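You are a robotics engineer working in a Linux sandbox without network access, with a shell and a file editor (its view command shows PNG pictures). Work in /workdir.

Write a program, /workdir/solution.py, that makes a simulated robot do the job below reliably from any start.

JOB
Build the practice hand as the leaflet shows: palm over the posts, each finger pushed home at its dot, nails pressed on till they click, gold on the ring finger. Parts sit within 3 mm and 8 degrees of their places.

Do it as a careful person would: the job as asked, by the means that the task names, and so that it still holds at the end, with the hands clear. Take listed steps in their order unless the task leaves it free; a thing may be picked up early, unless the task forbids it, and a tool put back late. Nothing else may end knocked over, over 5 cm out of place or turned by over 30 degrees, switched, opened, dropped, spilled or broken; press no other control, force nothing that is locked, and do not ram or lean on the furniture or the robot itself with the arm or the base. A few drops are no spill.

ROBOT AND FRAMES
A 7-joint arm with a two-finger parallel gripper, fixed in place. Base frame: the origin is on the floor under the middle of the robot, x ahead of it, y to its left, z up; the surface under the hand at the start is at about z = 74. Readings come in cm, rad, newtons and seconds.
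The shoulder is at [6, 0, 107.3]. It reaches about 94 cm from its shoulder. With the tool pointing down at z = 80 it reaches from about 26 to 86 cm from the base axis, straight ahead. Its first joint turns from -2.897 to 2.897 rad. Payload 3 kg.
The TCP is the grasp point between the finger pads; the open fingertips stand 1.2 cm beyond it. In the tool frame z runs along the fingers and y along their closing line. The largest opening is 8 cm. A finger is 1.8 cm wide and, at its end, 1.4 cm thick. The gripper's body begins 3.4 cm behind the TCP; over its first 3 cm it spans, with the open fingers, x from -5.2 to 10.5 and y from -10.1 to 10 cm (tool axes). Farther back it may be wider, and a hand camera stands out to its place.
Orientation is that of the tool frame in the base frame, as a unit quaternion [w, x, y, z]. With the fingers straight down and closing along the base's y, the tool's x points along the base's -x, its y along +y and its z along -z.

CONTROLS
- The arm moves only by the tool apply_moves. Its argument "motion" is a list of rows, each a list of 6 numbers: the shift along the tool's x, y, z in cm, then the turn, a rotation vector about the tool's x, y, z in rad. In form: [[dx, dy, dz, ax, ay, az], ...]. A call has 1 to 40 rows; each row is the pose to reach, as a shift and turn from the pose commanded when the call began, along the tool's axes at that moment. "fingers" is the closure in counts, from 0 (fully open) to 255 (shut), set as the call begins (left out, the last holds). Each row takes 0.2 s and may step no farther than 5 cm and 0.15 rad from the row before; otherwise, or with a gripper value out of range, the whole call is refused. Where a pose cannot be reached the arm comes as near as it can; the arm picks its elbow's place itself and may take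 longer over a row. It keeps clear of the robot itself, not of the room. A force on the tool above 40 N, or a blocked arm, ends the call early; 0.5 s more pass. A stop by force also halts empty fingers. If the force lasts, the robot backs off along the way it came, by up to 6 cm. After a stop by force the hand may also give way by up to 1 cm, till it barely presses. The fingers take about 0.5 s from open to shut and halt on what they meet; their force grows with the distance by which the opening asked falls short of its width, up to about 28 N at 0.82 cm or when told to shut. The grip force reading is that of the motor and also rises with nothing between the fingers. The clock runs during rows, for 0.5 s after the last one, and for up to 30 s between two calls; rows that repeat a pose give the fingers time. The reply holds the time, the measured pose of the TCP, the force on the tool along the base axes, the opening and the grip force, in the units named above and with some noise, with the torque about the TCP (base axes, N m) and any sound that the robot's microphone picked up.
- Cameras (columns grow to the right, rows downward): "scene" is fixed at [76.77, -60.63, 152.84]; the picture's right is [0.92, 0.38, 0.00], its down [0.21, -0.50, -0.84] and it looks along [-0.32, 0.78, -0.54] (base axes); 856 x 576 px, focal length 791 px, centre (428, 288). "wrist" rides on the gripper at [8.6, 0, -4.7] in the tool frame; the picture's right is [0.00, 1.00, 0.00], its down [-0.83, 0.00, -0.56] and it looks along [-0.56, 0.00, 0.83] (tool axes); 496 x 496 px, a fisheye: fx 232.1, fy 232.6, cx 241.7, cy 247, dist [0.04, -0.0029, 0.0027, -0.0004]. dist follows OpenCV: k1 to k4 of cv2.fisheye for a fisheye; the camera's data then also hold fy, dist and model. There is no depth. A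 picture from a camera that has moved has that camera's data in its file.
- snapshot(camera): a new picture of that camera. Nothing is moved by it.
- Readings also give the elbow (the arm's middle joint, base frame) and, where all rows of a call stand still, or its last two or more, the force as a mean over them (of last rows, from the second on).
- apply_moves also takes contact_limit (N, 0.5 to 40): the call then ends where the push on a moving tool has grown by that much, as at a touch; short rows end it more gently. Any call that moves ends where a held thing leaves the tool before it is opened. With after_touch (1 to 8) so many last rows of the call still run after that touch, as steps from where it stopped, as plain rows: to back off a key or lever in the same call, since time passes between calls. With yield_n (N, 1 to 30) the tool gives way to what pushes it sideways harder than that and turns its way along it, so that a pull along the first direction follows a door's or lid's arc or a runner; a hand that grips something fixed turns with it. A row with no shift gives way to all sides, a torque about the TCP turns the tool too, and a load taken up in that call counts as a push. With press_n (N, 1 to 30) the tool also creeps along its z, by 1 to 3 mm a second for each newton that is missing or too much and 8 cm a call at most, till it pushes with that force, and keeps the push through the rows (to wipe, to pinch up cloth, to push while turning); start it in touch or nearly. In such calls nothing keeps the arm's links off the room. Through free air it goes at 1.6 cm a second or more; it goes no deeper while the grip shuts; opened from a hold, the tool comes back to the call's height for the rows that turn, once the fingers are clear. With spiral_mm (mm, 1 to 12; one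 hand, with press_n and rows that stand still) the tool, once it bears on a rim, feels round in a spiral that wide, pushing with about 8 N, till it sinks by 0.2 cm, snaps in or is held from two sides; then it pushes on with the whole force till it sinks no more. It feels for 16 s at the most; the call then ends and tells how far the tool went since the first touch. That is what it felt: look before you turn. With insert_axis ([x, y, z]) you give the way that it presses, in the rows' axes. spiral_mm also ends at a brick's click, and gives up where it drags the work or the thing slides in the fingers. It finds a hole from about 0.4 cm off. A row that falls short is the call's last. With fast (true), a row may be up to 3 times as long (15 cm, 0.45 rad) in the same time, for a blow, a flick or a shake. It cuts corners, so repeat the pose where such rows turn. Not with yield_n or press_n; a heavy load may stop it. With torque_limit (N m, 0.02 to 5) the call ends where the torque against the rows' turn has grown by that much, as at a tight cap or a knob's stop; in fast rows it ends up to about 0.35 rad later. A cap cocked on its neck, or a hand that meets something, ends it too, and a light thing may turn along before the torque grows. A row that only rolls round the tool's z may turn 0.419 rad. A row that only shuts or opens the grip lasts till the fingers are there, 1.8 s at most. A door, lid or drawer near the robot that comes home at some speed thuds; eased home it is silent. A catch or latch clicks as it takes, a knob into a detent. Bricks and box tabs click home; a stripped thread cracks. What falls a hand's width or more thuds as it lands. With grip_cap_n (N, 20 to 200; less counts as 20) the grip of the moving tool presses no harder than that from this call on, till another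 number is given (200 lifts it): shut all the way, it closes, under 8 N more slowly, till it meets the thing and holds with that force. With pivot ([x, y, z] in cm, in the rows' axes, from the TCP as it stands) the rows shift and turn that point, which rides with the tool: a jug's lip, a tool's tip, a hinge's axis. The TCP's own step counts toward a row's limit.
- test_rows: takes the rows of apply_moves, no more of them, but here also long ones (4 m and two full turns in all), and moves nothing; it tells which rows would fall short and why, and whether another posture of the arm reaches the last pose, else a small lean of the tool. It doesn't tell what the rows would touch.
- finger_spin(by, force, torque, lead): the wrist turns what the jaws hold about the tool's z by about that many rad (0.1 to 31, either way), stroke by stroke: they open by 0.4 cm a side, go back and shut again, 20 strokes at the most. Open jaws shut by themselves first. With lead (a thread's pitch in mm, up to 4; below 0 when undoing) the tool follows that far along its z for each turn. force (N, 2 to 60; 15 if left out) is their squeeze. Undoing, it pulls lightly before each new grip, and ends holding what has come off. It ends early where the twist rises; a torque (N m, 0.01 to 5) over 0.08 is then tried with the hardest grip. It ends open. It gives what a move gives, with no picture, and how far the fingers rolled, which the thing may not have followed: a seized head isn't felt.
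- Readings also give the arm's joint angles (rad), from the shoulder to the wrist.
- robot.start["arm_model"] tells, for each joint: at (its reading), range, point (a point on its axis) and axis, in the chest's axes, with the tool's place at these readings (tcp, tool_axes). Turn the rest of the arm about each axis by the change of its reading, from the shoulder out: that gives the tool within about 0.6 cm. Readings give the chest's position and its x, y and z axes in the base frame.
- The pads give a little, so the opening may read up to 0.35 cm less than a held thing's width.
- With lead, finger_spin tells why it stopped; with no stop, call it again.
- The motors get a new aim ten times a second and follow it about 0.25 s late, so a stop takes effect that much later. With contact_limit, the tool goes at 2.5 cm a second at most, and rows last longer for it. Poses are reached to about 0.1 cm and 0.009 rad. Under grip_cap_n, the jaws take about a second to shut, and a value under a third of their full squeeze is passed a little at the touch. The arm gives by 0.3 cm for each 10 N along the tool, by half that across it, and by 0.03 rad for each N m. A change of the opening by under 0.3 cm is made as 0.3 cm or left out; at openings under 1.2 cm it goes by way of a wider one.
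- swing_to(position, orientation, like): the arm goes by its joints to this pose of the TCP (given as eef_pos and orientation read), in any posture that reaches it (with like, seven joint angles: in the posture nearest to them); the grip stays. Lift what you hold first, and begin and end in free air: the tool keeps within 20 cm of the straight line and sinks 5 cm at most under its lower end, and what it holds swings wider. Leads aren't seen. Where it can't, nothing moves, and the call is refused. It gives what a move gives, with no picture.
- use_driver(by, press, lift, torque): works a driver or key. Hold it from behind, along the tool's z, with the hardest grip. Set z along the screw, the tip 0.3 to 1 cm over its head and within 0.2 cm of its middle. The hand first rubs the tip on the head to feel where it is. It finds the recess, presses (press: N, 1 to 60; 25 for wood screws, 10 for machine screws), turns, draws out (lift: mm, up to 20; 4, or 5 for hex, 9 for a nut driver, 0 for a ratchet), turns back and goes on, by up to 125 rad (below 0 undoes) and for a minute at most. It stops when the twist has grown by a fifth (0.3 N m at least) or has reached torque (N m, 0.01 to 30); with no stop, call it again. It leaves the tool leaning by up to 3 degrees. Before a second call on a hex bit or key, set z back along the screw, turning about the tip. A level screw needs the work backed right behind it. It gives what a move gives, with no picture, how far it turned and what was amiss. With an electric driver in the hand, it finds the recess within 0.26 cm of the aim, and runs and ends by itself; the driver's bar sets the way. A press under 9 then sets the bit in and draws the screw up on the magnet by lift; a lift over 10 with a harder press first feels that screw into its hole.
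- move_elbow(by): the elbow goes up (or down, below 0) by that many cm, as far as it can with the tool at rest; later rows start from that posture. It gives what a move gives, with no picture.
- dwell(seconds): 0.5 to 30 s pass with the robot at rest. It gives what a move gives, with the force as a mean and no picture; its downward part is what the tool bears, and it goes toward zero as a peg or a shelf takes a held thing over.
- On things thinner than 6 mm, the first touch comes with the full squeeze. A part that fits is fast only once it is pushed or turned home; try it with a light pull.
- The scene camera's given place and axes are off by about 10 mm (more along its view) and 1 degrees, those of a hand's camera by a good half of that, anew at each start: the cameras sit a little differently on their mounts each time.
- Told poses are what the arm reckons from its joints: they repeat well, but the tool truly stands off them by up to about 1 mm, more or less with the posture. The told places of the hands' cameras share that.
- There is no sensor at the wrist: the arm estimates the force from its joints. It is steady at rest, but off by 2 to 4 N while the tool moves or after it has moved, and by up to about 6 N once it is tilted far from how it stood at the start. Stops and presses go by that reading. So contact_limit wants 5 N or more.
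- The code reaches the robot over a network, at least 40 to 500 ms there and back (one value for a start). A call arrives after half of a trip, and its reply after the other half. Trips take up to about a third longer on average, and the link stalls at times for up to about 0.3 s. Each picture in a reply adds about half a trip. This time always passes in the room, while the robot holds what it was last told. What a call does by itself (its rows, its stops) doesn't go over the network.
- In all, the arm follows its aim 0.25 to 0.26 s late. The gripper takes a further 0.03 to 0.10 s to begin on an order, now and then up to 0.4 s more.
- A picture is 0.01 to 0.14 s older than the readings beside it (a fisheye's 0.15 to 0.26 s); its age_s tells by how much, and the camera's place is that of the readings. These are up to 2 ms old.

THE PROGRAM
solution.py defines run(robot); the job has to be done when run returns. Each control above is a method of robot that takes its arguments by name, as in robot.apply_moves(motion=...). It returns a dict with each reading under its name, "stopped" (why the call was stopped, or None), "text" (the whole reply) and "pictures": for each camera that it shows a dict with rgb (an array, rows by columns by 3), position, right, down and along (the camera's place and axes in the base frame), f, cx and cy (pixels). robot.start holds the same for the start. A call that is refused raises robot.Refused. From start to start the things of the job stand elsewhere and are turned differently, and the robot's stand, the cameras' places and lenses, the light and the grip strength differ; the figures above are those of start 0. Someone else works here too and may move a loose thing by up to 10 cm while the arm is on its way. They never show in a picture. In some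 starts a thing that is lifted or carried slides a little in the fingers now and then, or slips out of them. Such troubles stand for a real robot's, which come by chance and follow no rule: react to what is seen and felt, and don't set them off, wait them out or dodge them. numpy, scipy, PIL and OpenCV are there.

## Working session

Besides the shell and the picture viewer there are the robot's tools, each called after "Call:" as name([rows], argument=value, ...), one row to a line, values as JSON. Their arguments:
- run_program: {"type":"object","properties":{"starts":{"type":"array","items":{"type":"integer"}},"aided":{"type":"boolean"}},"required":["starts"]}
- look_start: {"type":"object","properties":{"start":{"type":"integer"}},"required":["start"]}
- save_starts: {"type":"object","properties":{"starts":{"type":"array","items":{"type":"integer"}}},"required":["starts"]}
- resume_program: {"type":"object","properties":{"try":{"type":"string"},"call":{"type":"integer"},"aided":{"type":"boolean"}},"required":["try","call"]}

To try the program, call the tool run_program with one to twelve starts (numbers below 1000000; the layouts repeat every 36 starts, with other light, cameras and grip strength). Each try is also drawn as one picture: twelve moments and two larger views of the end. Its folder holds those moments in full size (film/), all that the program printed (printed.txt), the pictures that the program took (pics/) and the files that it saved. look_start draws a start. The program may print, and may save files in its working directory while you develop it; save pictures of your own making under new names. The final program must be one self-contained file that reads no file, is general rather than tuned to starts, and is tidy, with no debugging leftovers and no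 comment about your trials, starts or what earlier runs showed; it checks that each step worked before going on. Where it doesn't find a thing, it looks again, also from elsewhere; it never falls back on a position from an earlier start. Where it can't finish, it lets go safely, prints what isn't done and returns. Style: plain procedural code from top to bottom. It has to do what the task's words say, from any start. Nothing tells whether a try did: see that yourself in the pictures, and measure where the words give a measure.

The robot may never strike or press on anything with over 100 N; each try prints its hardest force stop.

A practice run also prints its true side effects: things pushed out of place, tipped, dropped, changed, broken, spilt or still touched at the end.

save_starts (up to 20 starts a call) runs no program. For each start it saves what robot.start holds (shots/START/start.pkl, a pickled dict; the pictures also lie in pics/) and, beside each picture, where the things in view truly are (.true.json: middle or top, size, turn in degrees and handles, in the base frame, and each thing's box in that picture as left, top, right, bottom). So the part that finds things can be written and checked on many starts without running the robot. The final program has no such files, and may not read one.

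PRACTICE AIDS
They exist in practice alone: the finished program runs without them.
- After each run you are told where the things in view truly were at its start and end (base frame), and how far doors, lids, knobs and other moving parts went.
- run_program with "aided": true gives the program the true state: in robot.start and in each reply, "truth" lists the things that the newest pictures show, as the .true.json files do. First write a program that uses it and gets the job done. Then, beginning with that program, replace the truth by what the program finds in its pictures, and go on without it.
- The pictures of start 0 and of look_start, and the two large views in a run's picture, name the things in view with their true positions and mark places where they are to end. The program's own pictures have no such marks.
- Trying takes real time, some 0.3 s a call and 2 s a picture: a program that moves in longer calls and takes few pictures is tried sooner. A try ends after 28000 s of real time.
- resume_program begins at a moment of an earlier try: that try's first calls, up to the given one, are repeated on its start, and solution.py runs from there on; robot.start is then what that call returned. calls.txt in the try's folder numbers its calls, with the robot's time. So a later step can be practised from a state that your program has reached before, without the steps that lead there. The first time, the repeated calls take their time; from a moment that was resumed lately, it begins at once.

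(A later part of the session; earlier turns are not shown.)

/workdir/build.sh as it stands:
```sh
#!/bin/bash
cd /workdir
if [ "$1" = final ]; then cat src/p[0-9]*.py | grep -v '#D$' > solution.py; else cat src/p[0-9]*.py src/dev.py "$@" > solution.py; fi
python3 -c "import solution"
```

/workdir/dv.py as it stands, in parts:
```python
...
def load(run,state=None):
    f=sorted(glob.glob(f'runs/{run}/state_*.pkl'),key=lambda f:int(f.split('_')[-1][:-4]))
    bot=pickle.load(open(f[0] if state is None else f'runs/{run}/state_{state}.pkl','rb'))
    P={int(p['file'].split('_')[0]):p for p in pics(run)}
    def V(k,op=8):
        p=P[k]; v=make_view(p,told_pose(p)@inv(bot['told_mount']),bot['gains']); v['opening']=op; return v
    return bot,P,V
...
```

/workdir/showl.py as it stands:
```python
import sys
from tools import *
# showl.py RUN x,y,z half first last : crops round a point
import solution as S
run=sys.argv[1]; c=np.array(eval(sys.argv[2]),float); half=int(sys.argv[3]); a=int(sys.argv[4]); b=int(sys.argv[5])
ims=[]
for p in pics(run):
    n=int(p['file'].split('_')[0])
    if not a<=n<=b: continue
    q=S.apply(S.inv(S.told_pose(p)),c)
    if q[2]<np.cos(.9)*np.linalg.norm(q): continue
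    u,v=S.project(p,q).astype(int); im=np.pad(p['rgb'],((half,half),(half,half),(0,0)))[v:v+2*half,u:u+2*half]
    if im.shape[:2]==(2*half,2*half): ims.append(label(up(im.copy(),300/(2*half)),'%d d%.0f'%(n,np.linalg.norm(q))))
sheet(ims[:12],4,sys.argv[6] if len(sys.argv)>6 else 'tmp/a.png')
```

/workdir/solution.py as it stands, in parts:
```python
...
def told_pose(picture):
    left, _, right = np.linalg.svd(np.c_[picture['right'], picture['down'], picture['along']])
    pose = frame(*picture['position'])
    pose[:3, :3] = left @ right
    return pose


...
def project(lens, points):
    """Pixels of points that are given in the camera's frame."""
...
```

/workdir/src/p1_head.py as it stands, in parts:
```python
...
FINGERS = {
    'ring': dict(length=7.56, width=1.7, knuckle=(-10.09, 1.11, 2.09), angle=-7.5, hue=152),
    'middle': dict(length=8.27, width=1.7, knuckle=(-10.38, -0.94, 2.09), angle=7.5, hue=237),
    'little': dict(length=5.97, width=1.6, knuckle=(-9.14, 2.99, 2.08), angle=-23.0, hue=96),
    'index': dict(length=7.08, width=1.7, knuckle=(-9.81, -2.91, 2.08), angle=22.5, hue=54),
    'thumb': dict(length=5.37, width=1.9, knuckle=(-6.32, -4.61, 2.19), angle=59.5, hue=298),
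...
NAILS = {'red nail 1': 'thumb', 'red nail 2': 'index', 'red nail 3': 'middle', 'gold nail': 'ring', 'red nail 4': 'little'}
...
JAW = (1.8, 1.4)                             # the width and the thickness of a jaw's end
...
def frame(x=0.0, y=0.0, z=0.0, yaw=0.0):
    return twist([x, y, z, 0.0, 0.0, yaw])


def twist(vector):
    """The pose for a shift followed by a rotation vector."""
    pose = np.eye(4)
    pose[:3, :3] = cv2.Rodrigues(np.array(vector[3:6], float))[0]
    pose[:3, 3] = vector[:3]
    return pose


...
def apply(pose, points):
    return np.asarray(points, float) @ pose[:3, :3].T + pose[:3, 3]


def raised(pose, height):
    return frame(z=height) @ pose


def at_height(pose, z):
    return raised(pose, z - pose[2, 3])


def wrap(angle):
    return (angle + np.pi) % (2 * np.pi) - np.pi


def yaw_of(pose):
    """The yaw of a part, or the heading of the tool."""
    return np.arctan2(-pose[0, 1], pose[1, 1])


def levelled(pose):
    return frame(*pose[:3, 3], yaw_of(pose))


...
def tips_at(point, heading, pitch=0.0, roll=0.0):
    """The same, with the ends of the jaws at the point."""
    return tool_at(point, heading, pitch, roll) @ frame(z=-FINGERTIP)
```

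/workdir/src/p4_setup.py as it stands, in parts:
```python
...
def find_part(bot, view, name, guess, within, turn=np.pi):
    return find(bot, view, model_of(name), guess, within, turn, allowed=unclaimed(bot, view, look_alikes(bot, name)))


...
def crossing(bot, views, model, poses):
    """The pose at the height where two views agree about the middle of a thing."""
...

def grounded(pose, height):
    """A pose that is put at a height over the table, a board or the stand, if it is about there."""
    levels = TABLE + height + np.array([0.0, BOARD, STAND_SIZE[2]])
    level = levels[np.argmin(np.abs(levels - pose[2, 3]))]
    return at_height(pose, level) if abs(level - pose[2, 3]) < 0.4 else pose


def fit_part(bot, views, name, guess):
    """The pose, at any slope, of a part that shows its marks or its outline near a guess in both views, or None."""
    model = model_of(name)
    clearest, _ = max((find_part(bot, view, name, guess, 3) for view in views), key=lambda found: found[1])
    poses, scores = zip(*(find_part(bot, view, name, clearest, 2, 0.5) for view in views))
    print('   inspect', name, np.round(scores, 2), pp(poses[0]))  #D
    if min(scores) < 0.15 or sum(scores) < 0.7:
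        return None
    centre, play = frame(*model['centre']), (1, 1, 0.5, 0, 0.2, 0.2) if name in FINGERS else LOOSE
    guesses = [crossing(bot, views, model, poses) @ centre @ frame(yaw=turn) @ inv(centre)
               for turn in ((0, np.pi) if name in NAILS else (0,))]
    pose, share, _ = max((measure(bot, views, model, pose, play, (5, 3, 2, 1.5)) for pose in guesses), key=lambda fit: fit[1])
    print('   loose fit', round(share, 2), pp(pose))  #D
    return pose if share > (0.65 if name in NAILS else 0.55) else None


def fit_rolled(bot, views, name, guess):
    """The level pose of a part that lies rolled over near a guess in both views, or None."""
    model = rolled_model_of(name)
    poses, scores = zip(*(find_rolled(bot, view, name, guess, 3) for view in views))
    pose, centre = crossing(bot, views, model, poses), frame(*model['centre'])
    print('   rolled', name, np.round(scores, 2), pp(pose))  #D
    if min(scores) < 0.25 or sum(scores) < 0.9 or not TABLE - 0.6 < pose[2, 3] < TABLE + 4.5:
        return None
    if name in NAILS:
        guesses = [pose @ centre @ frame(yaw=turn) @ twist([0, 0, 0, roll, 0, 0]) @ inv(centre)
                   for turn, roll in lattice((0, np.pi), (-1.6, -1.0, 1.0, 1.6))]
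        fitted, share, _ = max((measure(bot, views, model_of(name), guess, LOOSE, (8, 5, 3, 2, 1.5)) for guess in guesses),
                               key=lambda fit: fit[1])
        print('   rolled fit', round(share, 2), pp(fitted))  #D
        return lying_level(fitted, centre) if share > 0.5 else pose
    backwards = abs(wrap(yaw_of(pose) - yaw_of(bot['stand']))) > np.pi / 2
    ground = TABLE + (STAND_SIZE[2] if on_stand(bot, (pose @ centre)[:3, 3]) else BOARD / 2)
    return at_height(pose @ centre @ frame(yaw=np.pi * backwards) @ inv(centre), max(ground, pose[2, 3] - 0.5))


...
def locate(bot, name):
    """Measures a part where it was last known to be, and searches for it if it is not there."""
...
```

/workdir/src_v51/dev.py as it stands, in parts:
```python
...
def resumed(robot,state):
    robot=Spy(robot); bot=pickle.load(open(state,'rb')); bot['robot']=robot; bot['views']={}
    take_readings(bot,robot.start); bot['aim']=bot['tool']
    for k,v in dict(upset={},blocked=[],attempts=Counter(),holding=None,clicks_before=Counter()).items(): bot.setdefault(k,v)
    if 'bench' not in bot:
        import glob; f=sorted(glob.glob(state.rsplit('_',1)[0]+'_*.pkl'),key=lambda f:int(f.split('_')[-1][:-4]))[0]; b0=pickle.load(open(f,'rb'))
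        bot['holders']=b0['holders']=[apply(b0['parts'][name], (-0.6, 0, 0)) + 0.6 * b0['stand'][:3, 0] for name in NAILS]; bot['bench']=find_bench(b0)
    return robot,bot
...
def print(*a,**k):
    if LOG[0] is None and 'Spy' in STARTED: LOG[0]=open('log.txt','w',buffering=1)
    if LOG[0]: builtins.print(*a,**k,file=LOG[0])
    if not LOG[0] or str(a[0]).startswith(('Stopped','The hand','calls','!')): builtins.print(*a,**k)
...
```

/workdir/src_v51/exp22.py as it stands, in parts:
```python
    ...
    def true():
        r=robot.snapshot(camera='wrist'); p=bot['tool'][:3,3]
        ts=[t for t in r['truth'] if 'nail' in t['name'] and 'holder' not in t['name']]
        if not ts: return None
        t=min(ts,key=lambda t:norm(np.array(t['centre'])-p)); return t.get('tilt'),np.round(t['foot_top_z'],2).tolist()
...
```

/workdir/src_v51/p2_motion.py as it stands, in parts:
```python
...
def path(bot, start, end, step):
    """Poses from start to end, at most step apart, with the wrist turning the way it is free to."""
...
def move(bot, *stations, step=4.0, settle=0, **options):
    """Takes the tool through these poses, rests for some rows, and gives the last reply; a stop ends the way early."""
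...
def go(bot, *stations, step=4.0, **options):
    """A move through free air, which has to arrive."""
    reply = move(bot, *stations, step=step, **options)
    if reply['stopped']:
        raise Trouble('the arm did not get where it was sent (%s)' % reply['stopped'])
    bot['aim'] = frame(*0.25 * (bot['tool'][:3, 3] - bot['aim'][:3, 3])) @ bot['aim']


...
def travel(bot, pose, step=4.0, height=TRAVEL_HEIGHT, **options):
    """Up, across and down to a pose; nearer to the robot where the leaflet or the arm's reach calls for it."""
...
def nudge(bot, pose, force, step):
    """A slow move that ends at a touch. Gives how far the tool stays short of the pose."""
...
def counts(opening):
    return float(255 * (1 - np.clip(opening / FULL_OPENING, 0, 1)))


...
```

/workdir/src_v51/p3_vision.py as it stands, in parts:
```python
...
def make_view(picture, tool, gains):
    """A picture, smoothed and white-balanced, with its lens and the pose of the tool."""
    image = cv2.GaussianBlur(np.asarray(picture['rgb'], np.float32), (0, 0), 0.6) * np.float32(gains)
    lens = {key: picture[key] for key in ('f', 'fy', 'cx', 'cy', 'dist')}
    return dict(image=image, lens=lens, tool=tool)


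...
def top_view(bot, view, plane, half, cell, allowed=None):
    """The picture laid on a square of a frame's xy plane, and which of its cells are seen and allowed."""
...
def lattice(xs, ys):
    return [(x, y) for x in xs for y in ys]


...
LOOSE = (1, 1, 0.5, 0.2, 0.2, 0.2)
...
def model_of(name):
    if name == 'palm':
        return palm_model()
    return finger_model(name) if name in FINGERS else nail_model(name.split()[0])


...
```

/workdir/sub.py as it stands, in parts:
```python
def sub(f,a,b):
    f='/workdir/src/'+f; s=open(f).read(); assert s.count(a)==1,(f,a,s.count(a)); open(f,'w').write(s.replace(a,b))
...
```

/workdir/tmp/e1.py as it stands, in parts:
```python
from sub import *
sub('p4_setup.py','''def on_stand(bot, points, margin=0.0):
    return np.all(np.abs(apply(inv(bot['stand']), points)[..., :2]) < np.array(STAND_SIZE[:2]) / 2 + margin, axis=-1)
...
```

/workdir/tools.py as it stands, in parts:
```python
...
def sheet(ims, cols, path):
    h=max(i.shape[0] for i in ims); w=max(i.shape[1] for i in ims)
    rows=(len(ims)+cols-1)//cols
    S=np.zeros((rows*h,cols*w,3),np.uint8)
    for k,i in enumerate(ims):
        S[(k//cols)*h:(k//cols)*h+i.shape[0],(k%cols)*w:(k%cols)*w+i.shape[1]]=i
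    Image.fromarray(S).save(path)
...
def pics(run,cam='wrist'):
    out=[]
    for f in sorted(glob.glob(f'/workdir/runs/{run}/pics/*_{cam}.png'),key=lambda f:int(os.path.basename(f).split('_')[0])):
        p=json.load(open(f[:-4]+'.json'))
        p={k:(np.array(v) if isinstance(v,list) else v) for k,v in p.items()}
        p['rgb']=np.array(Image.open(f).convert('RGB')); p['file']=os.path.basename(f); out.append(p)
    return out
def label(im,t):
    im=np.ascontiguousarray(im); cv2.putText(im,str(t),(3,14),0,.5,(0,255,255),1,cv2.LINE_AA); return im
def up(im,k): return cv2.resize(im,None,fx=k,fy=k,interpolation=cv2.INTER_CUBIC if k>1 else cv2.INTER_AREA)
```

Call:
resume_program(try="051_start124", call=232)

```text
start 124: the program ran to its end; ended at 1025 s after 273 calls; force stops 0; side effects: none; picture: runs/052_start124/film.png
truly, at the start (base frame, cm): practice stand middle [52.3, 52.8, 76.2], turned -46.0 degrees; practice palm middle [69.3, 32.8, 75.9], turned -24.0 degrees; practice ring finger middle [26.8, 79.9, 75.4], turned -50.0 degrees; practice thumb middle [29.5, 76.3, 75.4], turned -57.0 degrees; practice middle finger middle [32.1, 73.0, 75.4], turned -53.0 degrees; practice little finger middle [34.5, 69.7, 75.4], turned -48.0 degrees; practice index finger middle [41.2, 69.0, 75.4], turned 120.0 degrees; practice nail middle [75.3, 21.7, 76.0], turned -24.0 degrees; practice nail middle [76.7, 25.0, 76.0], turned -24.0 degrees; practice nail middle [78.2, 28.3, 76.0], turned -24.0 degrees; practice nail middle [79.6, 31.6, 76.0], turned -24.0 degrees; practice nail middle [81.1, 34.9, 76.0], turned -24.0 degrees
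truly, at the end (base frame, cm): practice stand middle [52.3, 52.8, 76.2], turned -46.0 degrees; practice palm middle [54.8, 55.1, 76.6], turned -47.0 degrees; practice ring finger middle [45.7, 50.5, 76.1], turned -54.0 degrees; practice thumb middle [29.5, 76.3, 75.4], turned -57.0 degrees; practice middle finger middle [47.5, 47.7, 76.1], turned -39.0 degrees; practice little finger middle [45.2, 53.9, 76.1], turned -69.0 degrees; practice index finger middle [53.6, 40.0, 76.1], turned 133.0 degrees; practice nail middle [75.3, 21.7, 76.0], turned -24.0 degrees; practice nail middle [76.7, 25.0, 76.0], turned -24.0 degrees; practice nail middle [78.2, 28.3, 76.0], turned -24.0 degrees; practice nail middle [79.6, 31.6, 76.0], turned -24.0 degrees; practice nail middle [81.1, 34.9, 76.0], turned -24.0 degrees; palm board middle [71.8, 31.7, 75.0], turned -24.0 degrees; practice hand leaflet middle [74.7, 73.9, 87.3], turned -39.0 degrees; finger board middle [32.0, 72.9, 74.3], turned -53.0 degrees
truly, parts that move: pink order box inner wall turns from 90 (shut) to 0 (open) degrees: -0 at the start, -0 to -0 on the way, -0 at the end; pink order box wall top turns from 90 (shut) to 0 (open) degrees: -0 at the start, -0 to -0 on the way, -0 at the end
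Stopped it did not stay in place
calls 273 pics 56 sim 1025.4 real 759
```

```bash
cd /workdir && grep -v -e elbow -e refit -e 'loose fit' -e ' inspect ' -e 'inspected palm' runs/052_start124/log.txt | awk '/feel/{last=$0; next} {if(last){print last; last=""} print}' | cut -c1-150 | head -60; python3 showl.py 052_start124 55,38,75 110 0 400 tmp/a.png;  ls runs/052_start124/pics | grep png | tr '\n' ' ' | sed 's/_wrist.png//g'
```

```text
===== the index finger 0 450.4
   rolled index [0.98 0.98] (53.66 35.30 74.09 | -142.4)
   inspected index UPSET (59.27 39.62 74.30 | 37.6) 
   plan index cost 35.0 own 0.0 turn 0 slide 0.0 (-3.84 0.00 1.55 | -0.0) [True]
   plan index cost 0.0 own 0.0 turn 0 slide 0.0 (-3.54 0.62 2.90 | -0.0) [True]
      feel [ 0.   -0.02  0.53] [ 0.3 -1.2  3.1] [0. 0.]
   log roll [-2.0, 3.4, 3.6] None
   rolled index [0.99 1.  ] (55.17 33.28 74.02 | -142.5)
   inspected index UPSET (60.78 37.59 74.30 | 37.5) 
   plan index cost 0.0 own 0.0 turn 0 slide 0.0 (-3.84 0.00 1.55 | -0.0) [True]
   gripped index 1.52 (0.03 0.02 -0.04 | 0.1 lean 0.0 0.3)
      #37 {'contact_limit': 5} [53.43, 39.6, 77.19] F [-1.8, 1.7, 2.6] w 1.52 row 6: changed by as much as was asked;  
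      #38 {'contact_limit': 5} [53.43, 39.6, 77.19] F [-1.7, 1.5, 2.8] w 1.52 row 3: changed by as much as was asked;  
   set down index (0.03 -0.01 0.28 | -0.1 lean -0.0 0.3)
   rolled index [0.98 0.99] (51.12 37.40 75.29 | -137.0)
   inspected index UPSET (56.30 42.23 75.30 | 43.0) 
   plan index cost 0.0 own 0.0 turn 0 slide 0.0 (-3.54 -0.62 2.90 | -0.0) [True]
      feel [-0.    0.02  0.76] [ 1.1 -0.3  4.8] [0. 0.]
   log roll [-4.3, -2.1, 10.7] None
   rolled index [1.   0.99] (50.16 38.62 75.29 | -137.7)
   inspected index UPSET (55.40 43.39 75.30 | 42.3) 
   plan index cost 0.0 own 0.0 turn 0 slide 0.0 (-3.54 -0.62 2.90 | -0.0) [True]
      feel [ 0.06 -0.01  0.91] [0.3 0.3 3.4] [0. 0.]
   log roll [-0.7, 0.4, 0.1] None
   rolled index [0.99 1.  ] (50.11 38.62 75.38 | -137.8)
   inspected index UPSET (55.36 43.37 75.30 | 42.2) 
   plan index cost 0.0 own 0.0 turn 0 slide 0.0 (-3.54 -0.62 2.90 | -0.0) [True]
      feel [0.02 0.06 0.79] [-3.  -1.3  4.9] [0. 0.]
   log roll [-0.6, 3.6, 7.8] None
   rolled index [0.99 0.99] (49.14 39.83 75.34 | -139.3)
   inspected index UPSET (54.51 44.44 75.30 | 40.7) 
   plan index cost 0.0 own 0.0 turn 0 slide 0.0 (-3.84 0.00 1.55 | -0.0) [True]
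   gripped index 1.52 (-0.06 -0.03 -0.01 | -0.2 lean -0.0 -0.3)
      #113 {'contact_limit': 5} [53.54, 39.64, 76.79] F [-1.4, 2.0, 3.0] w 1.52 row 10: changed by as much as was asked; 
   set down index (0.05 -0.04 -0.07 | 0.2 lean -0.0 -0.1)
   rolled index [0.99 1.  ] (56.33 42.23 75.33 | 43.4)
   inspected index UPSET (56.33 42.23 75.30 | 43.4) 
   plan index cost 0.0 own 0.0 turn 0 slide 0.0 (-3.54 -0.62 2.90 | -0.0) [True]
      feel [ 0.   -0.    0.64] [-2.   1.1  7.5] [0. 0.]
   log roll [-3.6, 4.5, 11.1] None
   rolled index [0.99 1.  ] (51.10 37.55 75.30 | -137.1)
   inspected index UPSET (56.28 42.37 75.30 | 42.9) 
   plan index cost 0.0 own 0.0 turn 0 slide 0.0 (-3.54 -0.62 2.90 | -0.0) [True]
      feel [0.02 0.03 0.7 ] [-1.2 -0.2  3.3] [0. 0.]
   log roll [-4.6, -2.0, 12.9] None
   rolled index [0.99 1.  ] (51.25 37.54 75.29 | -137.1)
   inspected index UPSET (56.44 42.36 75.30 | 42.9) 
   plan index cost 0.0 own 0.0 turn 0 slide 0.0 (-3.54 -0.62 2.90 | -0.0) [True]
      feel [-0.03 -0.    0.82] [-1.5 -1.6  6.2] [0. 0.]
   log roll [-1.2, 1.1, -0.1] None
   rolled index [1. 1.] (51.19 37.57 75.35 | -137.0)
   inspected index UPSET (56.37 42.40 75.30 | 43.0) 
   plan index cost 0.0 own 0.0 turn 0 slide 0.0 (-3.54 -0.62 2.90 | -0.0) [True]
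      feel [0.01 0.01 0.73] [-3.1 -1.2  4. ] [0. 0.]
   log roll [-2.5, -0.2, 2.0] None
   rolled index [0.99 1.  ] (51.15 37.66 75.28 | -137.0)
   inspected index UPSET (56.32 42.49 75.30 | 43.0) 
   plan index cost 0.0 own 0.0 turn 0 slide 0.0 (-3.54 -0.62 2.90 | -0.0) [True]
      feel [-0.02  0.04  0.68] [ 0.4 -1.6  4.2] [0. 0.]
   log roll [-3.0, 1.2, 10.5] None
274 276 278 280 298 300 302 304 317 319 321 323 338 340 343 345 358 360 362 364 379 381 383 385 397 399 401 403 419 421 423 425 441 443 445 447 460 462 464 466 481 483 485 487 503 505 507 509 523 525 528 530 543 545 547 549 
```

View /workdir/tmp/a.png

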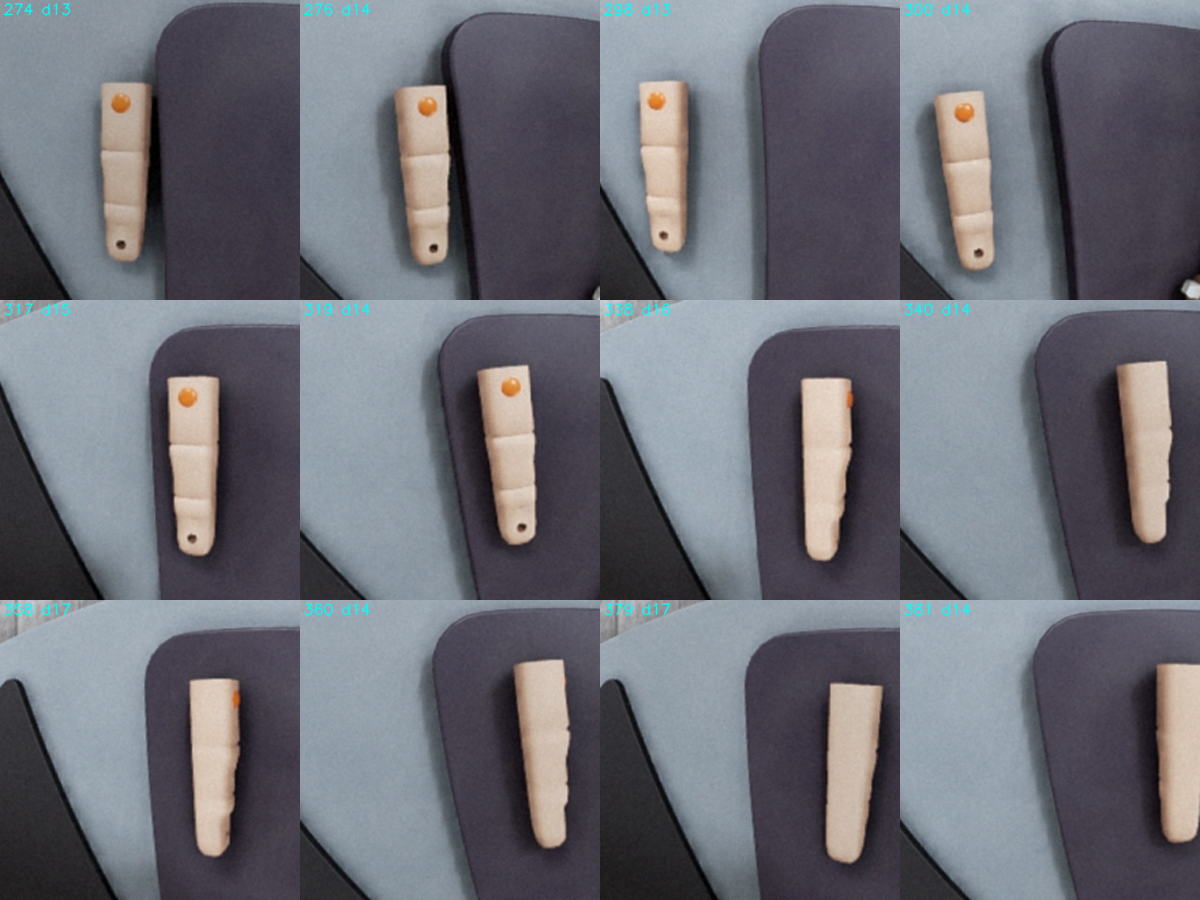

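```bash
cd /workdir && cat > tmp/e2.py <<'E'
from sub import *
sub('p4_setup.py','''    model = model_of(name)
    clearest, _ = max((find_part(bot, view, name, guess, 3) for view in views), key=lambda found: found[1])
''','''    model = model_of(name)
    guesses = [guess, end_for_end(guess, model)] if name in FINGERS else [guess]
    clearest, _ = max((find_part(bot, view, name, pose, 3) for view, pose in lattice(views, guesses)), key=lambda found: found[1])
''')
sub('p4_setup.py','''    centre, play = frame(*model['centre']), (1, 1, 0.5, 0, 0.2, 0.2) if name in FINGERS else LOOSE
    guesses = [crossing(bot, views, model, poses) @ centre @ frame(yaw=turn) @ inv(centre)
               for turn in ((0, np.pi) if name in NAILS else (0,))]
''','''    guess, play = crossing(bot, views, model, poses), (1, 1, 0.5, 0, 0.2, 0.2) if name in FINGERS else LOOSE
    guesses = [guess, end_for_end(guess, model)] if name in NAILS else [guess]
''')
sub('p4_setup.py','''        guesses = [pose @ centre @ frame(yaw=turn) @ twist([0, 0, 0, roll, 0, 0]) @ inv(centre)
                   for turn, roll in lattice((0, np.pi), (-1.6, -1.0, 1.0, 1.6))]
''','''        guesses = [level @ centre @ twist([0, 0, 0, roll, 0, 0]) @ inv(centre)
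                   for level, roll in lattice((pose, end_for_end(pose, model)), (-1.6, -1.0, 1.0, 1.6))]
''')
sub('p4_setup.py','''at_height(pose @ centre @ frame(yaw=np.pi * backwards) @ inv(centre), max''','''at_height(end_for_end(pose, model) if backwards else pose, max''')
sub('p4_setup.py','''def grounded(pose, height):''','''def end_for_end(pose, model):
    return pose @ frame(2 * model['centre'][0], yaw=np.pi)


def grounded(pose, height):''')
E
PYTHONPATH=. python3 tmp/e2.py
cat > src/exp25.py <<'E'
def tip(bot,name,side):
    f=bot['parts'][name]
    if abs(wrap(yaw_of(f)-yaw_of(bot['stand'])))>1.57: f=end_for_end(f,model_of(name))
    f=at_height(levelled(f),75.3)
    way=[f@tips_at((-FINGERS[name]['length']/2,side*(y-JAW[1]),z),0) for y,z in ((-1.25,.8),(-.8,1.0),(-.2,1.55),(.4,1.75),(1.4,1.8))]
    travel(bot,raised(way[0],2),fingers=255)
    nudge(bot,way[0],8,.3)
    for w in way[1:]:
        move(bot,w,step=.08); print('   F',bot['reply']['force'])
    go(bot,raised(bot['aim'],1.5),step=.5)
    p=apply(f,model_of(name)['centre']); bot['parts'][name]=f@frame(0,side*1.5); q=locate(bot,name)
    print('! moved',(apply(inv(f),apply(q,model_of(name)['centre']))-model_of(name)['centre']).round(2),round(np.degrees(yaw_of(inv(f)@q))),bot['upset'][name])
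def run(robot):
    robot,bot=resumed(robot,'/workdir/runs/051_start124/state_160.pkl')
    bot['parts']['index']=frame(56.3,42.4,75.3,np.radians(43))
    locate(bot,'index')
    for side in (1,1,-1,-1,1,1,-1,-1): tip(bot,'index',side)
E
./build.sh src/exp25.py; grep -n snapshot runs/052_start124/calls.txt | sed -n '1,200p' | tail -48 | head -12; tail -2 runs/052_start124/calls.txt
```

```text
274:274 533.6 s snapshot
276:276 537.0 s snapshot
278:278 541.5 s snapshot
280:280 544.9 s snapshot
294:294 576.5 s snapshot
296:296 579.9 s snapshot
298:298 584.4 s snapshot
300:300 587.8 s snapshot
312:312 616.7 s snapshot
314:314 620.0 s snapshot
316:316 624.3 s snapshot
318:318 627.7 s snapshot
504 1024.0 s apply_moves
505 1025.4 s apply_moves
```

Call:
resume_program(try="052_start124", call=274)

```text
start 124: the program ran to its end; ended at 740 s after 92 calls; force stops 0; side effects: none; picture: runs/053_start124/film.png
truly, at the start (base frame, cm): practice stand middle [52.3, 52.8, 76.2], turned -46.0 degrees; practice palm middle [69.3, 32.8, 75.9], turned -24.0 degrees; practice ring finger middle [26.8, 79.9, 75.4], turned -50.0 degrees; practice thumb middle [29.5, 76.3, 75.4], turned -57.0 degrees; practice middle finger middle [32.1, 73.0, 75.4], turned -53.0 degrees; practice little finger middle [34.5, 69.7, 75.4], turned -48.0 degrees; practice index finger middle [41.2, 69.0, 75.4], turned 120.0 degrees; practice nail middle [75.3, 21.7, 76.0], turned -24.0 degrees; practice nail middle [76.7, 25.0, 76.0], turned -24.0 degrees; practice nail middle [78.2, 28.3, 76.0], turned -24.0 degrees; practice nail middle [79.6, 31.6, 76.0], turned -24.0 degrees; practice nail middle [81.1, 34.9, 76.0], turned -24.0 degrees
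truly, at the end (base frame, cm): practice stand middle [52.3, 52.8, 76.2], turned -46.0 degrees; practice palm middle [54.9, 55.1, 76.7], turned -47.0 degrees; practice ring finger middle [45.7, 50.4, 76.1], turned -54.0 degrees; practice thumb middle [29.5, 76.3, 75.4], turned -57.0 degrees; practice middle finger middle [47.5, 47.6, 76.1], turned -38.0 degrees; practice little finger middle [45.2, 53.9, 76.1], turned -70.0 degrees; practice index finger middle [53.8, 39.9, 76.1], turned 133.0 degrees; practice nail middle [76.7, 25.0, 76.0], turned -24.0 degrees; practice nail middle [78.2, 28.3, 76.0], turned -24.0 degrees; practice nail middle [79.6, 31.6, 76.0], turned -24.0 degrees; practice nail middle [81.1, 34.9, 76.0], turned -24.0 degrees; palm board middle [71.8, 31.7, 75.0], turned -24.0 degrees; practice hand leaflet middle [74.7, 73.9, 87.3], turned -39.0 degrees; finger board middle [32.0, 72.9, 74.3], turned -53.0 degrees
! moved [-0.02  0.2  -0.01] 179 False
! moved [-0.02  0.21  0.01] 179 False
! moved [ 0.   -0.22  0.  ] -179 False
! moved [-0.03 -0.17 -0.03] -179 False
! moved [ 0.03  0.21 -0.02] 179 False
! moved [ 0.01  0.12 -0.05] 179 False
! moved [ 0.01 -0.22 -0.  ] -179 False
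! moved [-0.01 -0.21 -0.03] -180 False
```

```bash
cd /workdir && grep -v -e elbow -e refit -e 'loose fit' -e ' inspect ' -e 'inspected palm' runs/053_start124/log.txt | cut -c1-150 | head -16; ls runs/053_start124/film | head -30 | tr '\n' ' '; python3 showl.py 051_start131 41,41,77 70 147 147 tmp/a.png; python3 - <<'E'
import cv2
im=cv2.imread('/workdir/runs/051_start131/pics/147_wrist.png')[260:440,130:370]
cv2.imwrite('/workdir/tmp/a.png',cv2.resize(im,None,fx=3.5,fy=3.5,interpolation=cv2.INTER_CUBIC))
E
```

```text
   inspected index  (51.20 37.46 75.29 | -136.7) 
   F [-0.8, 0.2, 0.9]
   F [0.8, 2.8, -0.2]
   F [-0.7, 1.2, 1.5]
   F [0.3, 1.5, 1.9]
   inspected index  (51.02 37.62 75.29 | -137.3) 
! moved [-0.02  0.2  -0.01] 179 False
   F [-1.1, -0.5, -0.7]
   F [-0.8, 1.0, 0.2]
   F [-1.2, 0.4, 1.0]
   F [-1.1, 0.2, -0.4]
   inspected index  (50.83 37.80 75.31 | -138.2) 
! moved [-0.02  0.21  0.01] 179 False
   F [-1.6, 3.9, 1.3]
   F [-1.6, 3.0, -1.5]
   F [-1.8, 2.1, 0.0]
00_449s.png 01_474s.png 02_499s.png 03_527s.png 04_556s.png 05_586s.png 06_586s.png 07_618s.png 08_653s.png 09_689s.png 10_726s.png 11_740s.png 
```

View /workdir/tmp/a.png

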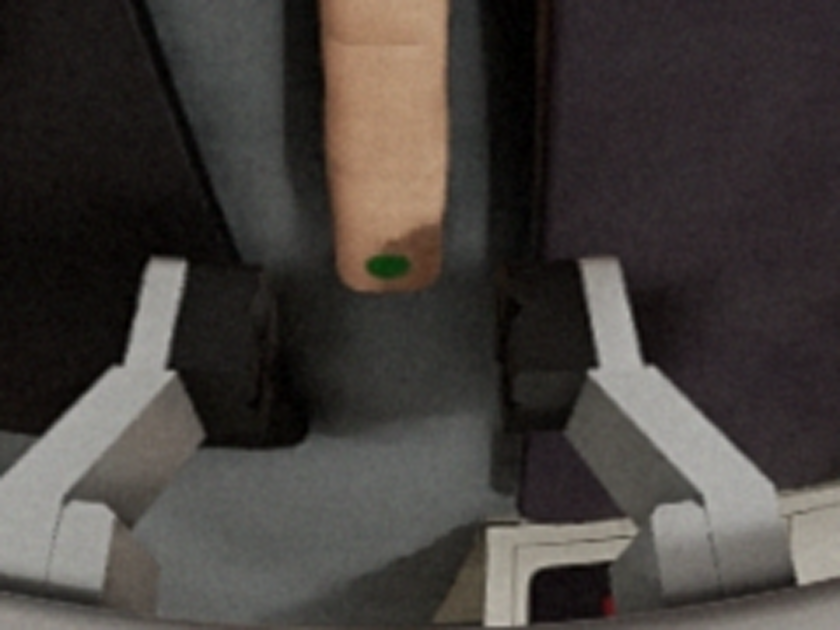

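```bash
cd /workdir && cat > src/exp25.py <<'E'
def tip(bot,name,side,kind,pts):
    f=bot['parts'][name]
    if abs(wrap(yaw_of(f)-yaw_of(bot['stand'])))>1.57: f=end_for_end(f,model_of(name))
    f=at_height(levelled(f),75.3)
    op,edge=(3.6,-1.8) if kind=='inner' else (0,JAW[1])
    way=[f@tips_at((-FINGERS[name]['length']/2,side*(y-edge),z),0) for y,z in pts]
    travel(bot,raised(way[0],2),fingers=counts(op))
    nudge(bot,way[0],8,.3); F=[]
    for w in way[1:]:
        move(bot,w,step=.08); F.append(bot['reply']['force'][2])
    go(bot,raised(bot['aim'],1.5),step=.5)
    p=apply(f,model_of(name)['centre']); bot['parts'][name]=f@frame(0,side*1.5); q=locate(bot,name)
    print('! moved',kind,pts[1],(apply(inv(f),apply(q,model_of(name)['centre']))-model_of(name)['centre']).round(2),round(np.degrees(yaw_of(inv(f)@q))),bot['upset'][name],F)
def run(robot):
    robot,bot=resumed(robot,'/workdir/runs/051_start124/state_160.pkl')
    bot['parts']['index']=frame(56.3,42.4,75.3,np.radians(43))
    locate(bot,'index')
    low=((-1.25,.7),(-.8,.75),(-.3,1.15),(.4,1.45),(1.3,1.6)); flat=((-1.25,1.1),(-.8,1.1),(0,1.1),(.6,1.1),(1.3,1.1))
    lower=((-1.25,.4),(-.8,.45),(-.3,.9),(.4,1.3),(1.4,1.55))
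    for kind,pts in (('inner',low),('outer',low),('inner',flat),('inner',lower),('outer',lower)):
        for k in range(2):
            y=apply(inv(bot['stand'])@bot['parts']['index'],(-3.5,0,0))[1]
            tip(bot,'index',1 if y<-9.3 else -1,kind,pts)
E
./build.sh src/exp25.py
```

```text
(no output)
```

Call:
resume_program(try="052_start124", call=274)

```text
start 124: the program ran to its end; ended at 792 s after 114 calls; force stops 0; side effects: none; picture: runs/054_start124/film.png
truly, at the start (base frame, cm): practice stand middle [52.3, 52.8, 76.2], turned -46.0 degrees; practice palm middle [69.3, 32.8, 75.9], turned -24.0 degrees; practice ring finger middle [26.8, 79.9, 75.4], turned -50.0 degrees; practice thumb middle [29.5, 76.3, 75.4], turned -57.0 degrees; practice middle finger middle [32.1, 73.0, 75.4], turned -53.0 degrees; practice little finger middle [34.5, 69.7, 75.4], turned -48.0 degrees; practice index finger middle [41.2, 69.0, 75.4], turned 120.0 degrees; practice nail middle [75.3, 21.7, 76.0], turned -24.0 degrees; practice nail middle [76.7, 25.0, 76.0], turned -24.0 degrees; practice nail middle [78.2, 28.3, 76.0], turned -24.0 degrees; practice nail middle [79.6, 31.6, 76.0], turned -24.0 degrees; practice nail middle [81.1, 34.9, 76.0], turned -24.0 degrees
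truly, at the end (base frame, cm): practice stand middle [52.3, 52.8, 76.2], turned -46.0 degrees; practice palm middle [54.9, 55.1, 76.6], turned -47.0 degrees; practice ring finger middle [45.7, 50.4, 76.1], turned -54.0 degrees; practice thumb middle [29.5, 76.3, 75.4], turned -57.0 degrees; practice middle finger middle [47.5, 47.6, 76.1], turned -38.0 degrees; practice little finger middle [45.2, 53.9, 76.1], turned -70.0 degrees; practice index finger middle [53.0, 40.6, 76.1], turned -138.0 degrees; practice nail middle [75.3, 21.7, 76.0], turned -24.0 degrees; practice nail middle [76.7, 25.0, 76.0], turned -24.0 degrees; practice nail middle [78.2, 28.3, 76.0], turned -24.0 degrees; practice nail middle [79.6, 31.6, 76.0], turned -24.0 degrees; practice nail middle [81.1, 34.9, 76.0], turned -24.0 degrees; palm board middle [71.8, 31.7, 75.0], turned -24.0 degrees; practice hand leaflet middle [74.7, 73.9, 87.3], turned -39.0 degrees; finger board middle [32.0, 72.9, 74.3], turned -53.0 degrees
! moved inner (-0.8, 0.75) [0.08 2.19 0.  ] -4 True [0.6, -0.8, 0.9, 2.9]
! moved inner (-0.8, 0.75) [-0.   -0.91  0.  ] 2 True [0.9, -0.6, 3.1, 1.7]
! moved outer (-0.8, 0.75) [ 0.11 -0.86  0.  ] 1 True [1.3, 0.0, 1.7, 1.4]
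! moved outer (-0.8, 0.75) [-0.09  1.16  0.  ] 1 True [0.9, 1.6, 1.6, 1.2]
! moved inner (-0.8, 1.1) [-0.05 -2.1   0.  ] 1 True [0.9, 1.4, 0.2, 0.6]
! moved inner (-0.8, 1.1) [-0.02  2.    0.  ] -2 True [2.1, 2.4, 0.5, 1.8]
! moved inner (-0.8, 0.45) [ 0.03 -1.26  0.  ] 1 True [-0.1, 1.2, 1.9, 1.0]
! moved inner (-0.8, 0.45) [-0.03  1.03  0.  ] -2 True [1.8, 0.2, -0.6, 0.3]
! moved outer (-0.8, 0.45) [-0.04 -1.52  0.  ] 1 True [1.4, -1.3, 1.2, 1.5]
! moved outer (-0.8, 0.45) [-0.01  1.22  0.  ] -1 True [0.0, -0.4, 1.2, 3.8]
```

```bash
cd /workdir && cat > showe.py <<'E'
import sys
from tools import *
import solution as S
run=sys.argv[1]; c=np.array(eval(sys.argv[2]),float); half=int(sys.argv[3]); ims=[]
for p in pics(run):
    q=S.apply(S.inv(S.told_pose(p)),c)
    if q[2]<np.cos(.6)*np.linalg.norm(q): continue
    u,v=S.project(p,q).astype(int); im=np.pad(p['rgb'],((half,half),(half,half),(0,0)))[v:v+2*half,u:u+2*half]
    ims.append(label(up(im.copy(),150/(2*half)),p['file'].split('_')[0]))
sheet(ims[:32],8,'tmp/a.png')
E
python3 showe.py 054_start124 53.3,40.3,76 90
```

```text
(no output)
```

View /workdir/tmp/a.png

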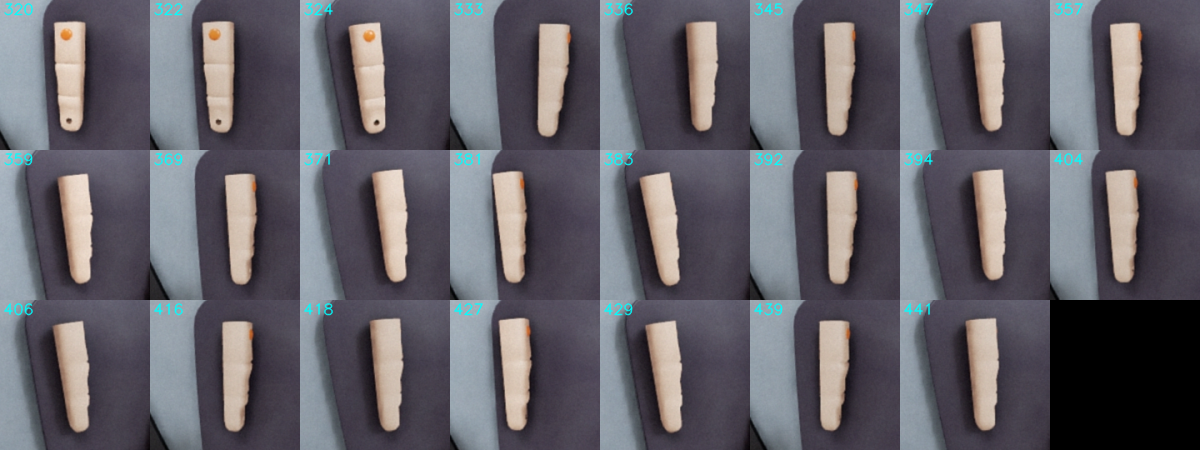

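```bash
cd /workdir && python3 - <<'E'
s=open('src/exp25.py').read()
a=s.index("    low=((")
s=s[:a]+'''    A=((-1.25,.6),(-.8,.7),(-.3,1.15),(.4,1.5),(1.3,1.65),(2.6,1.65)); B=((-1.25,.4),(-.8,.45),(-.3,.9),(.4,1.3),(1.4,1.55),(2.6,1.55))
    for kind,pts in (('inner',A),('outer',A),('inner',B),('outer',B)):
        for k in range(3):
            y=apply(inv(bot['stand'])@bot['parts']['index'],(-3.5,0,0))[1]
            tip(bot,'index',1 if y<-8.8 else -1,kind,pts)
'''
s=s.replace("f@frame(0,side*1.5)","f@frame(0,side*2)")
open('src/exp25.py','w').write(s)
E
./build.sh src/exp25.py
```

```text
(no output)
```

Call:
resume_program(try="052_start124", call=274)

```text
start 124: the program ran to its end; ended at 887 s after 148 calls; force stops 0; side effects: none; picture: runs/055_start124/film.png
truly, at the start (base frame, cm): practice stand middle [52.3, 52.8, 76.2], turned -46.0 degrees; practice palm middle [69.3, 32.8, 75.9], turned -24.0 degrees; practice ring finger middle [26.8, 79.9, 75.4], turned -50.0 degrees; practice thumb middle [29.5, 76.3, 75.4], turned -57.0 degrees; practice middle finger middle [32.1, 73.0, 75.4], turned -53.0 degrees; practice little finger middle [34.5, 69.7, 75.4], turned -48.0 degrees; practice index finger middle [41.2, 69.0, 75.4], turned 120.0 degrees; practice nail middle [75.3, 21.7, 76.0], turned -24.0 degrees; practice nail middle [76.7, 25.0, 76.0], turned -24.0 degrees; practice nail middle [78.2, 28.3, 76.0], turned -24.0 degrees; practice nail middle [79.6, 31.6, 76.0], turned -24.0 degrees; practice nail middle [81.1, 34.9, 76.0], turned -24.0 degrees
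truly, at the end (base frame, cm): practice stand middle [52.3, 52.8, 76.2], turned -46.0 degrees; practice palm middle [54.9, 55.1, 76.7], turned -47.0 degrees; practice ring finger middle [45.7, 50.4, 76.1], turned -54.0 degrees; practice thumb middle [29.5, 76.3, 75.4], turned -57.0 degrees; practice middle finger middle [47.5, 47.6, 76.1], turned -38.0 degrees; practice little finger middle [45.2, 53.9, 76.1], turned -70.0 degrees; practice index finger middle [52.7, 40.7, 76.1], turned 127.0 degrees; practice nail middle [75.3, 21.7, 76.0], turned -24.0 degrees; practice nail middle [76.7, 25.0, 76.0], turned -24.0 degrees; practice nail middle [78.2, 28.3, 76.0], turned -24.0 degrees; practice nail middle [79.6, 31.6, 76.0], turned -24.0 degrees; practice nail middle [81.1, 34.9, 76.0], turned -24.0 degrees; palm board middle [71.8, 31.7, 75.0], turned -24.0 degrees; practice hand leaflet middle [74.7, 73.9, 87.3], turned -39.0 degrees; finger board middle [32.0, 72.9, 74.3], turned -53.0 degrees
! moved inner (-0.8, 0.7) [-0.02  0.84 -0.01] 177 False [0.4, 0.8, 1.1, 1.0, 2.6]
! moved inner (-0.8, 0.7) [0.01 2.03 0.  ] -3 True [0.3, 1.3, 1.1, 1.8, 0.8]
! moved inner (-0.8, 0.7) [ 0.09 -2.09  0.  ] -177 False [1.4, 1.7, -0.2, 2.1, 1.3]
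! moved outer (-0.8, 0.7) [-0.03  0.73  0.04] 177 False [3.1, 2.4, 1.2, 1.0, 0.7]
! moved outer (-0.8, 0.7) [-0.01  0.82 -0.01] 178 False [1.0, 0.9, 0.1, -1.4, 1.3]
! moved outer (-0.8, 0.7) [-0.04 -0.81  0.  ] -178 False [2.1, -0.2, -0.2, 0.7, 1.3]
! moved inner (-0.8, 0.45) [0.07 2.59 0.  ] -3 True [1.3, 0.9, 0.7, 0.0, 2.4]
! moved inner (-0.8, 0.45) [ 0.07 -2.7  -0.02] -176 False [1.3, -0.4, 1.2, 2.3, 5.2]
! moved inner (-0.8, 0.45) [ 0.06  1.21 -0.04] 177 False [0.5, -1.4, 0.8, -0.2, 0.6]
! moved outer (-0.8, 0.45) [-0.01 -1.19  0.02] -178 False [0.6, -0.7, 0.5, 0.6, 0.2]
! moved outer (-0.8, 0.45) [-0.01  1.42 -0.02] 177 False [0.6, 1.3, 1.9, 2.2, 0.9]
! moved outer (-0.8, 0.45) [ 0.01 -1.64  0.01] -178 False [0.8, -0.1, 1.0, 0.2, 0.9]
```

```bash
cd /workdir && python3 showe.py 055_start124 52.5,41.2,76 100
```

```text
(no output)
```

View /workdir/tmp/a.png

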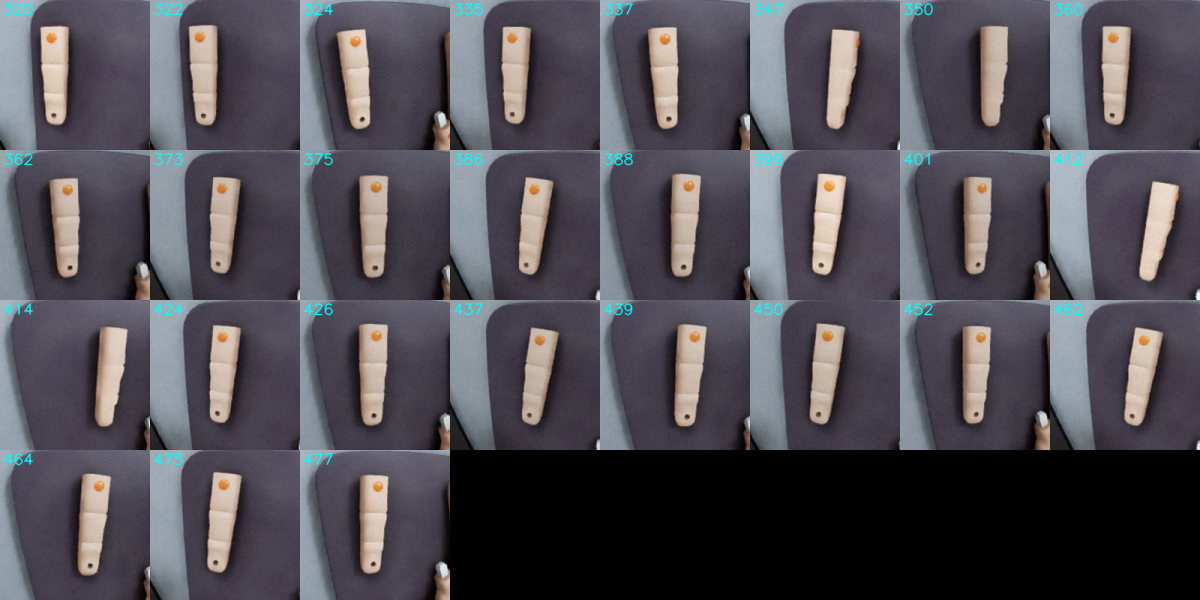

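```bash
cd /workdir && python3 - <<'E'
import json,glob,numpy as np
from solution import *
out=[]
for s in range(36):
    T={}
    for f in sorted(glob.glob(f'shots/{s}/pics/*.true.json')):
        d=json.load(open(f)); d=d if isinstance(d,list) else d.get('things',d)
        for t in d: T[t['name']]=t
    if 'practice stand' not in T: print(s,'none'); continue
    def F(t): return frame(*t['centre'],np.radians(t['yaw']))
    st=F(T['practice stand'])@frame(yaw=np.pi/2)
    r=[s]
    for b in ('palm board','finger board'):
        if b not in T: r+=[None]; continue
        w,h=np.array(T[b]['size'][:2])/2; u=np.linspace(-1,1,100)
        P=np.array([(w*a,h*c,0) for a in u for c in(-1,1)]+[(w*c,h*a,0) for a in u for c in(-1,1)])
        Q=apply(inv(st)@F(T[b]),P); o=np.max(np.abs(Q[:,:2])-(13.5,12.5),1)
        m=(Q[:,0]>-12)&(Q[:,0]<-3)
        r+=[round(o.min(),1),round(o[m].min(),1) if m.any() else None]
    out.append(r+[[k for k in T if not k.startswith('practice') and 'board' not in k]])
print(' '.join(str(r).replace('np.float64','').replace(' ','').replace('(','').replace(')','') for r in out))
E
```

```text
[0,4.5,7.9,2.9,2.9,[]] [1,None,None,[]] [2,None,None,[]] [3,4.7,4.7,None,[]] [4,3.6,5.7,None,[]] [5,None,None,[]] [6,None,2.8,None,[]] [7,None,4.2,None,[]] [8,4.7,5.0,None,[]] [9,None,None,[]] [10,2.2,3.0,None,[]] [11,None,4.9,None,[]] [12,None,6.8,None,[]] [13,4.4,4.4,None,[]] [14,None,3.6,5.0,[]] [15,None,8.7,12.7,[]] [16,None,None,[]] [17,4.7,5.2,None,[]] [18,None,None,[]] [19,2.0,2.0,None,[]] [20,2.9,2.9,None,[]] [21,3.7,3.9,None,[]] [22,3.8,3.8,None,[]] [23,None,6.0,19.3,[]] [24,None,3.5,4.4,[]] [25,None,None,[]] [26,None,None,[]] [27,None,2.6,22.1,[]] [28,4.1,4.1,4.9,5.3,[]] [29,None,None,[]] [30,None,3.4,4.8,[]] [31,3.6,6.0,None,[]] [32,None,None,[]] [33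,None,4.2,6.3,[]] [34,3.6,3.6,None,[]] [35,None,3.5,4.0,[]]
```

```bash
cd /workdir && cat > tmp/front.py <<'E'
import sys; sys.path.insert(0,'.')
from dv import *
seen={}
for d in sorted(glob.glob('runs/0[2-5]*_start*')):
    k=int(d.split('start')[1])%36
    fs=sorted(glob.glob(d+'/state_*.pkl'),key=lambda f:int(f.split('_')[-1][:-4]))
    if fs and 15<int(fs[0].split('_')[-1][:-4])<45 and os.path.exists(d+'/pics/000_wrist.png') and len(glob.glob(d+'/pics/00[1-9]_wrist.png'))>1: seen[k]=d
ims=[]
for k in sorted(seen):
    run=seen[k][5:]
    fs=sorted(glob.glob(f'runs/{run}/state_*.pkl'),key=lambda f:int(f.split('_')[-1][:-4])); bot=pickle.load(open(fs[0],'rb'))
    f=sorted(glob.glob(f'runs/{run}/pics/00[1-9]_wrist.png'))[1]
    p=json.load(open(f[:-3]+'json')); p['rgb']=cv2.imread(f)[...,::-1]
    try: v=make_view(p,told_pose(p)@inv(bot['told_mount']),bot['gains'])
    except KeyError: print(p.keys()); raise
    v['opening']=8
    c,s=top_view(bot,v,bot['stand']@frame(-6,0,-1.3,-np.pi/2),27,0.28)
    im=np.uint8(np.clip(c[::-1],0,255)).copy(); y=int((27+11)/.28); cv2.line(im,(50,y),(143,y),(255,0,0))
    ims.append(label(im,str(k)))
sheet(ims,6,'tmp/a.png')
E
python3 tmp/front.py
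```

```text
(no output)
```

View /workdir/tmp/a.png

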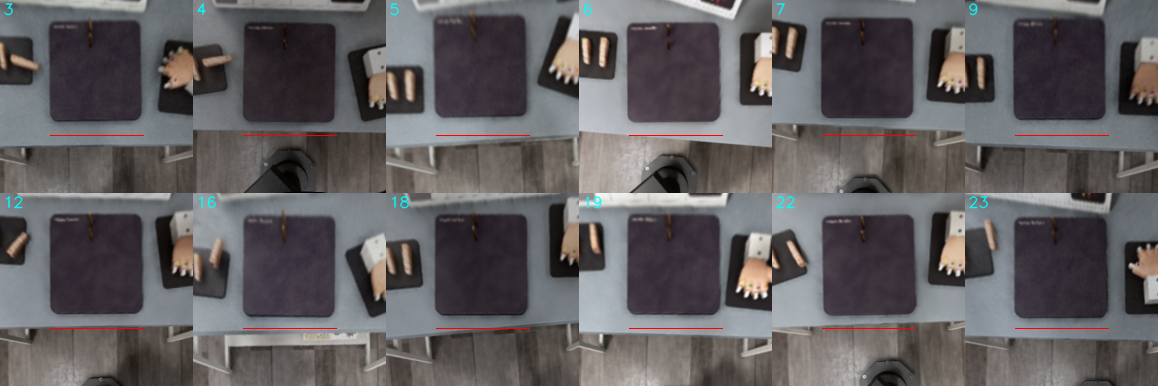

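```bash
cd /workdir && python3 - <<'E'
s=open('src/exp25.py').read()
s=s.replace('''    for w in way[1:]:
        move(bot,w,step=.08); F.append(bot['reply']['force'][2])
''','''    move(bot,*way[1:],step=kind); F.append(bot['reply']['force'][2])
''').replace("(3.6,-1.8) if kind=='inner' else (0,JAW[1])","(3.6,-1.8)")
a=s.index("    for kind,pts in")
s=s[:a]+'''    C=((-1.3,.35),(.5,1.45),(2.6,1.6))
    for kind,pts in ((.3,C),(.6,C),(.15,C)):
        for k in range(4):
            y=apply(inv(bot['stand'])@bot['parts']['index'],(-3.5,0,0))[1]
            tip(bot,'index',1 if y<-9.3 else -1,kind,pts)
'''
open('src/exp25.py','w').write(s)
E
./build.sh src/exp25.py
```

```text
(no output)
```

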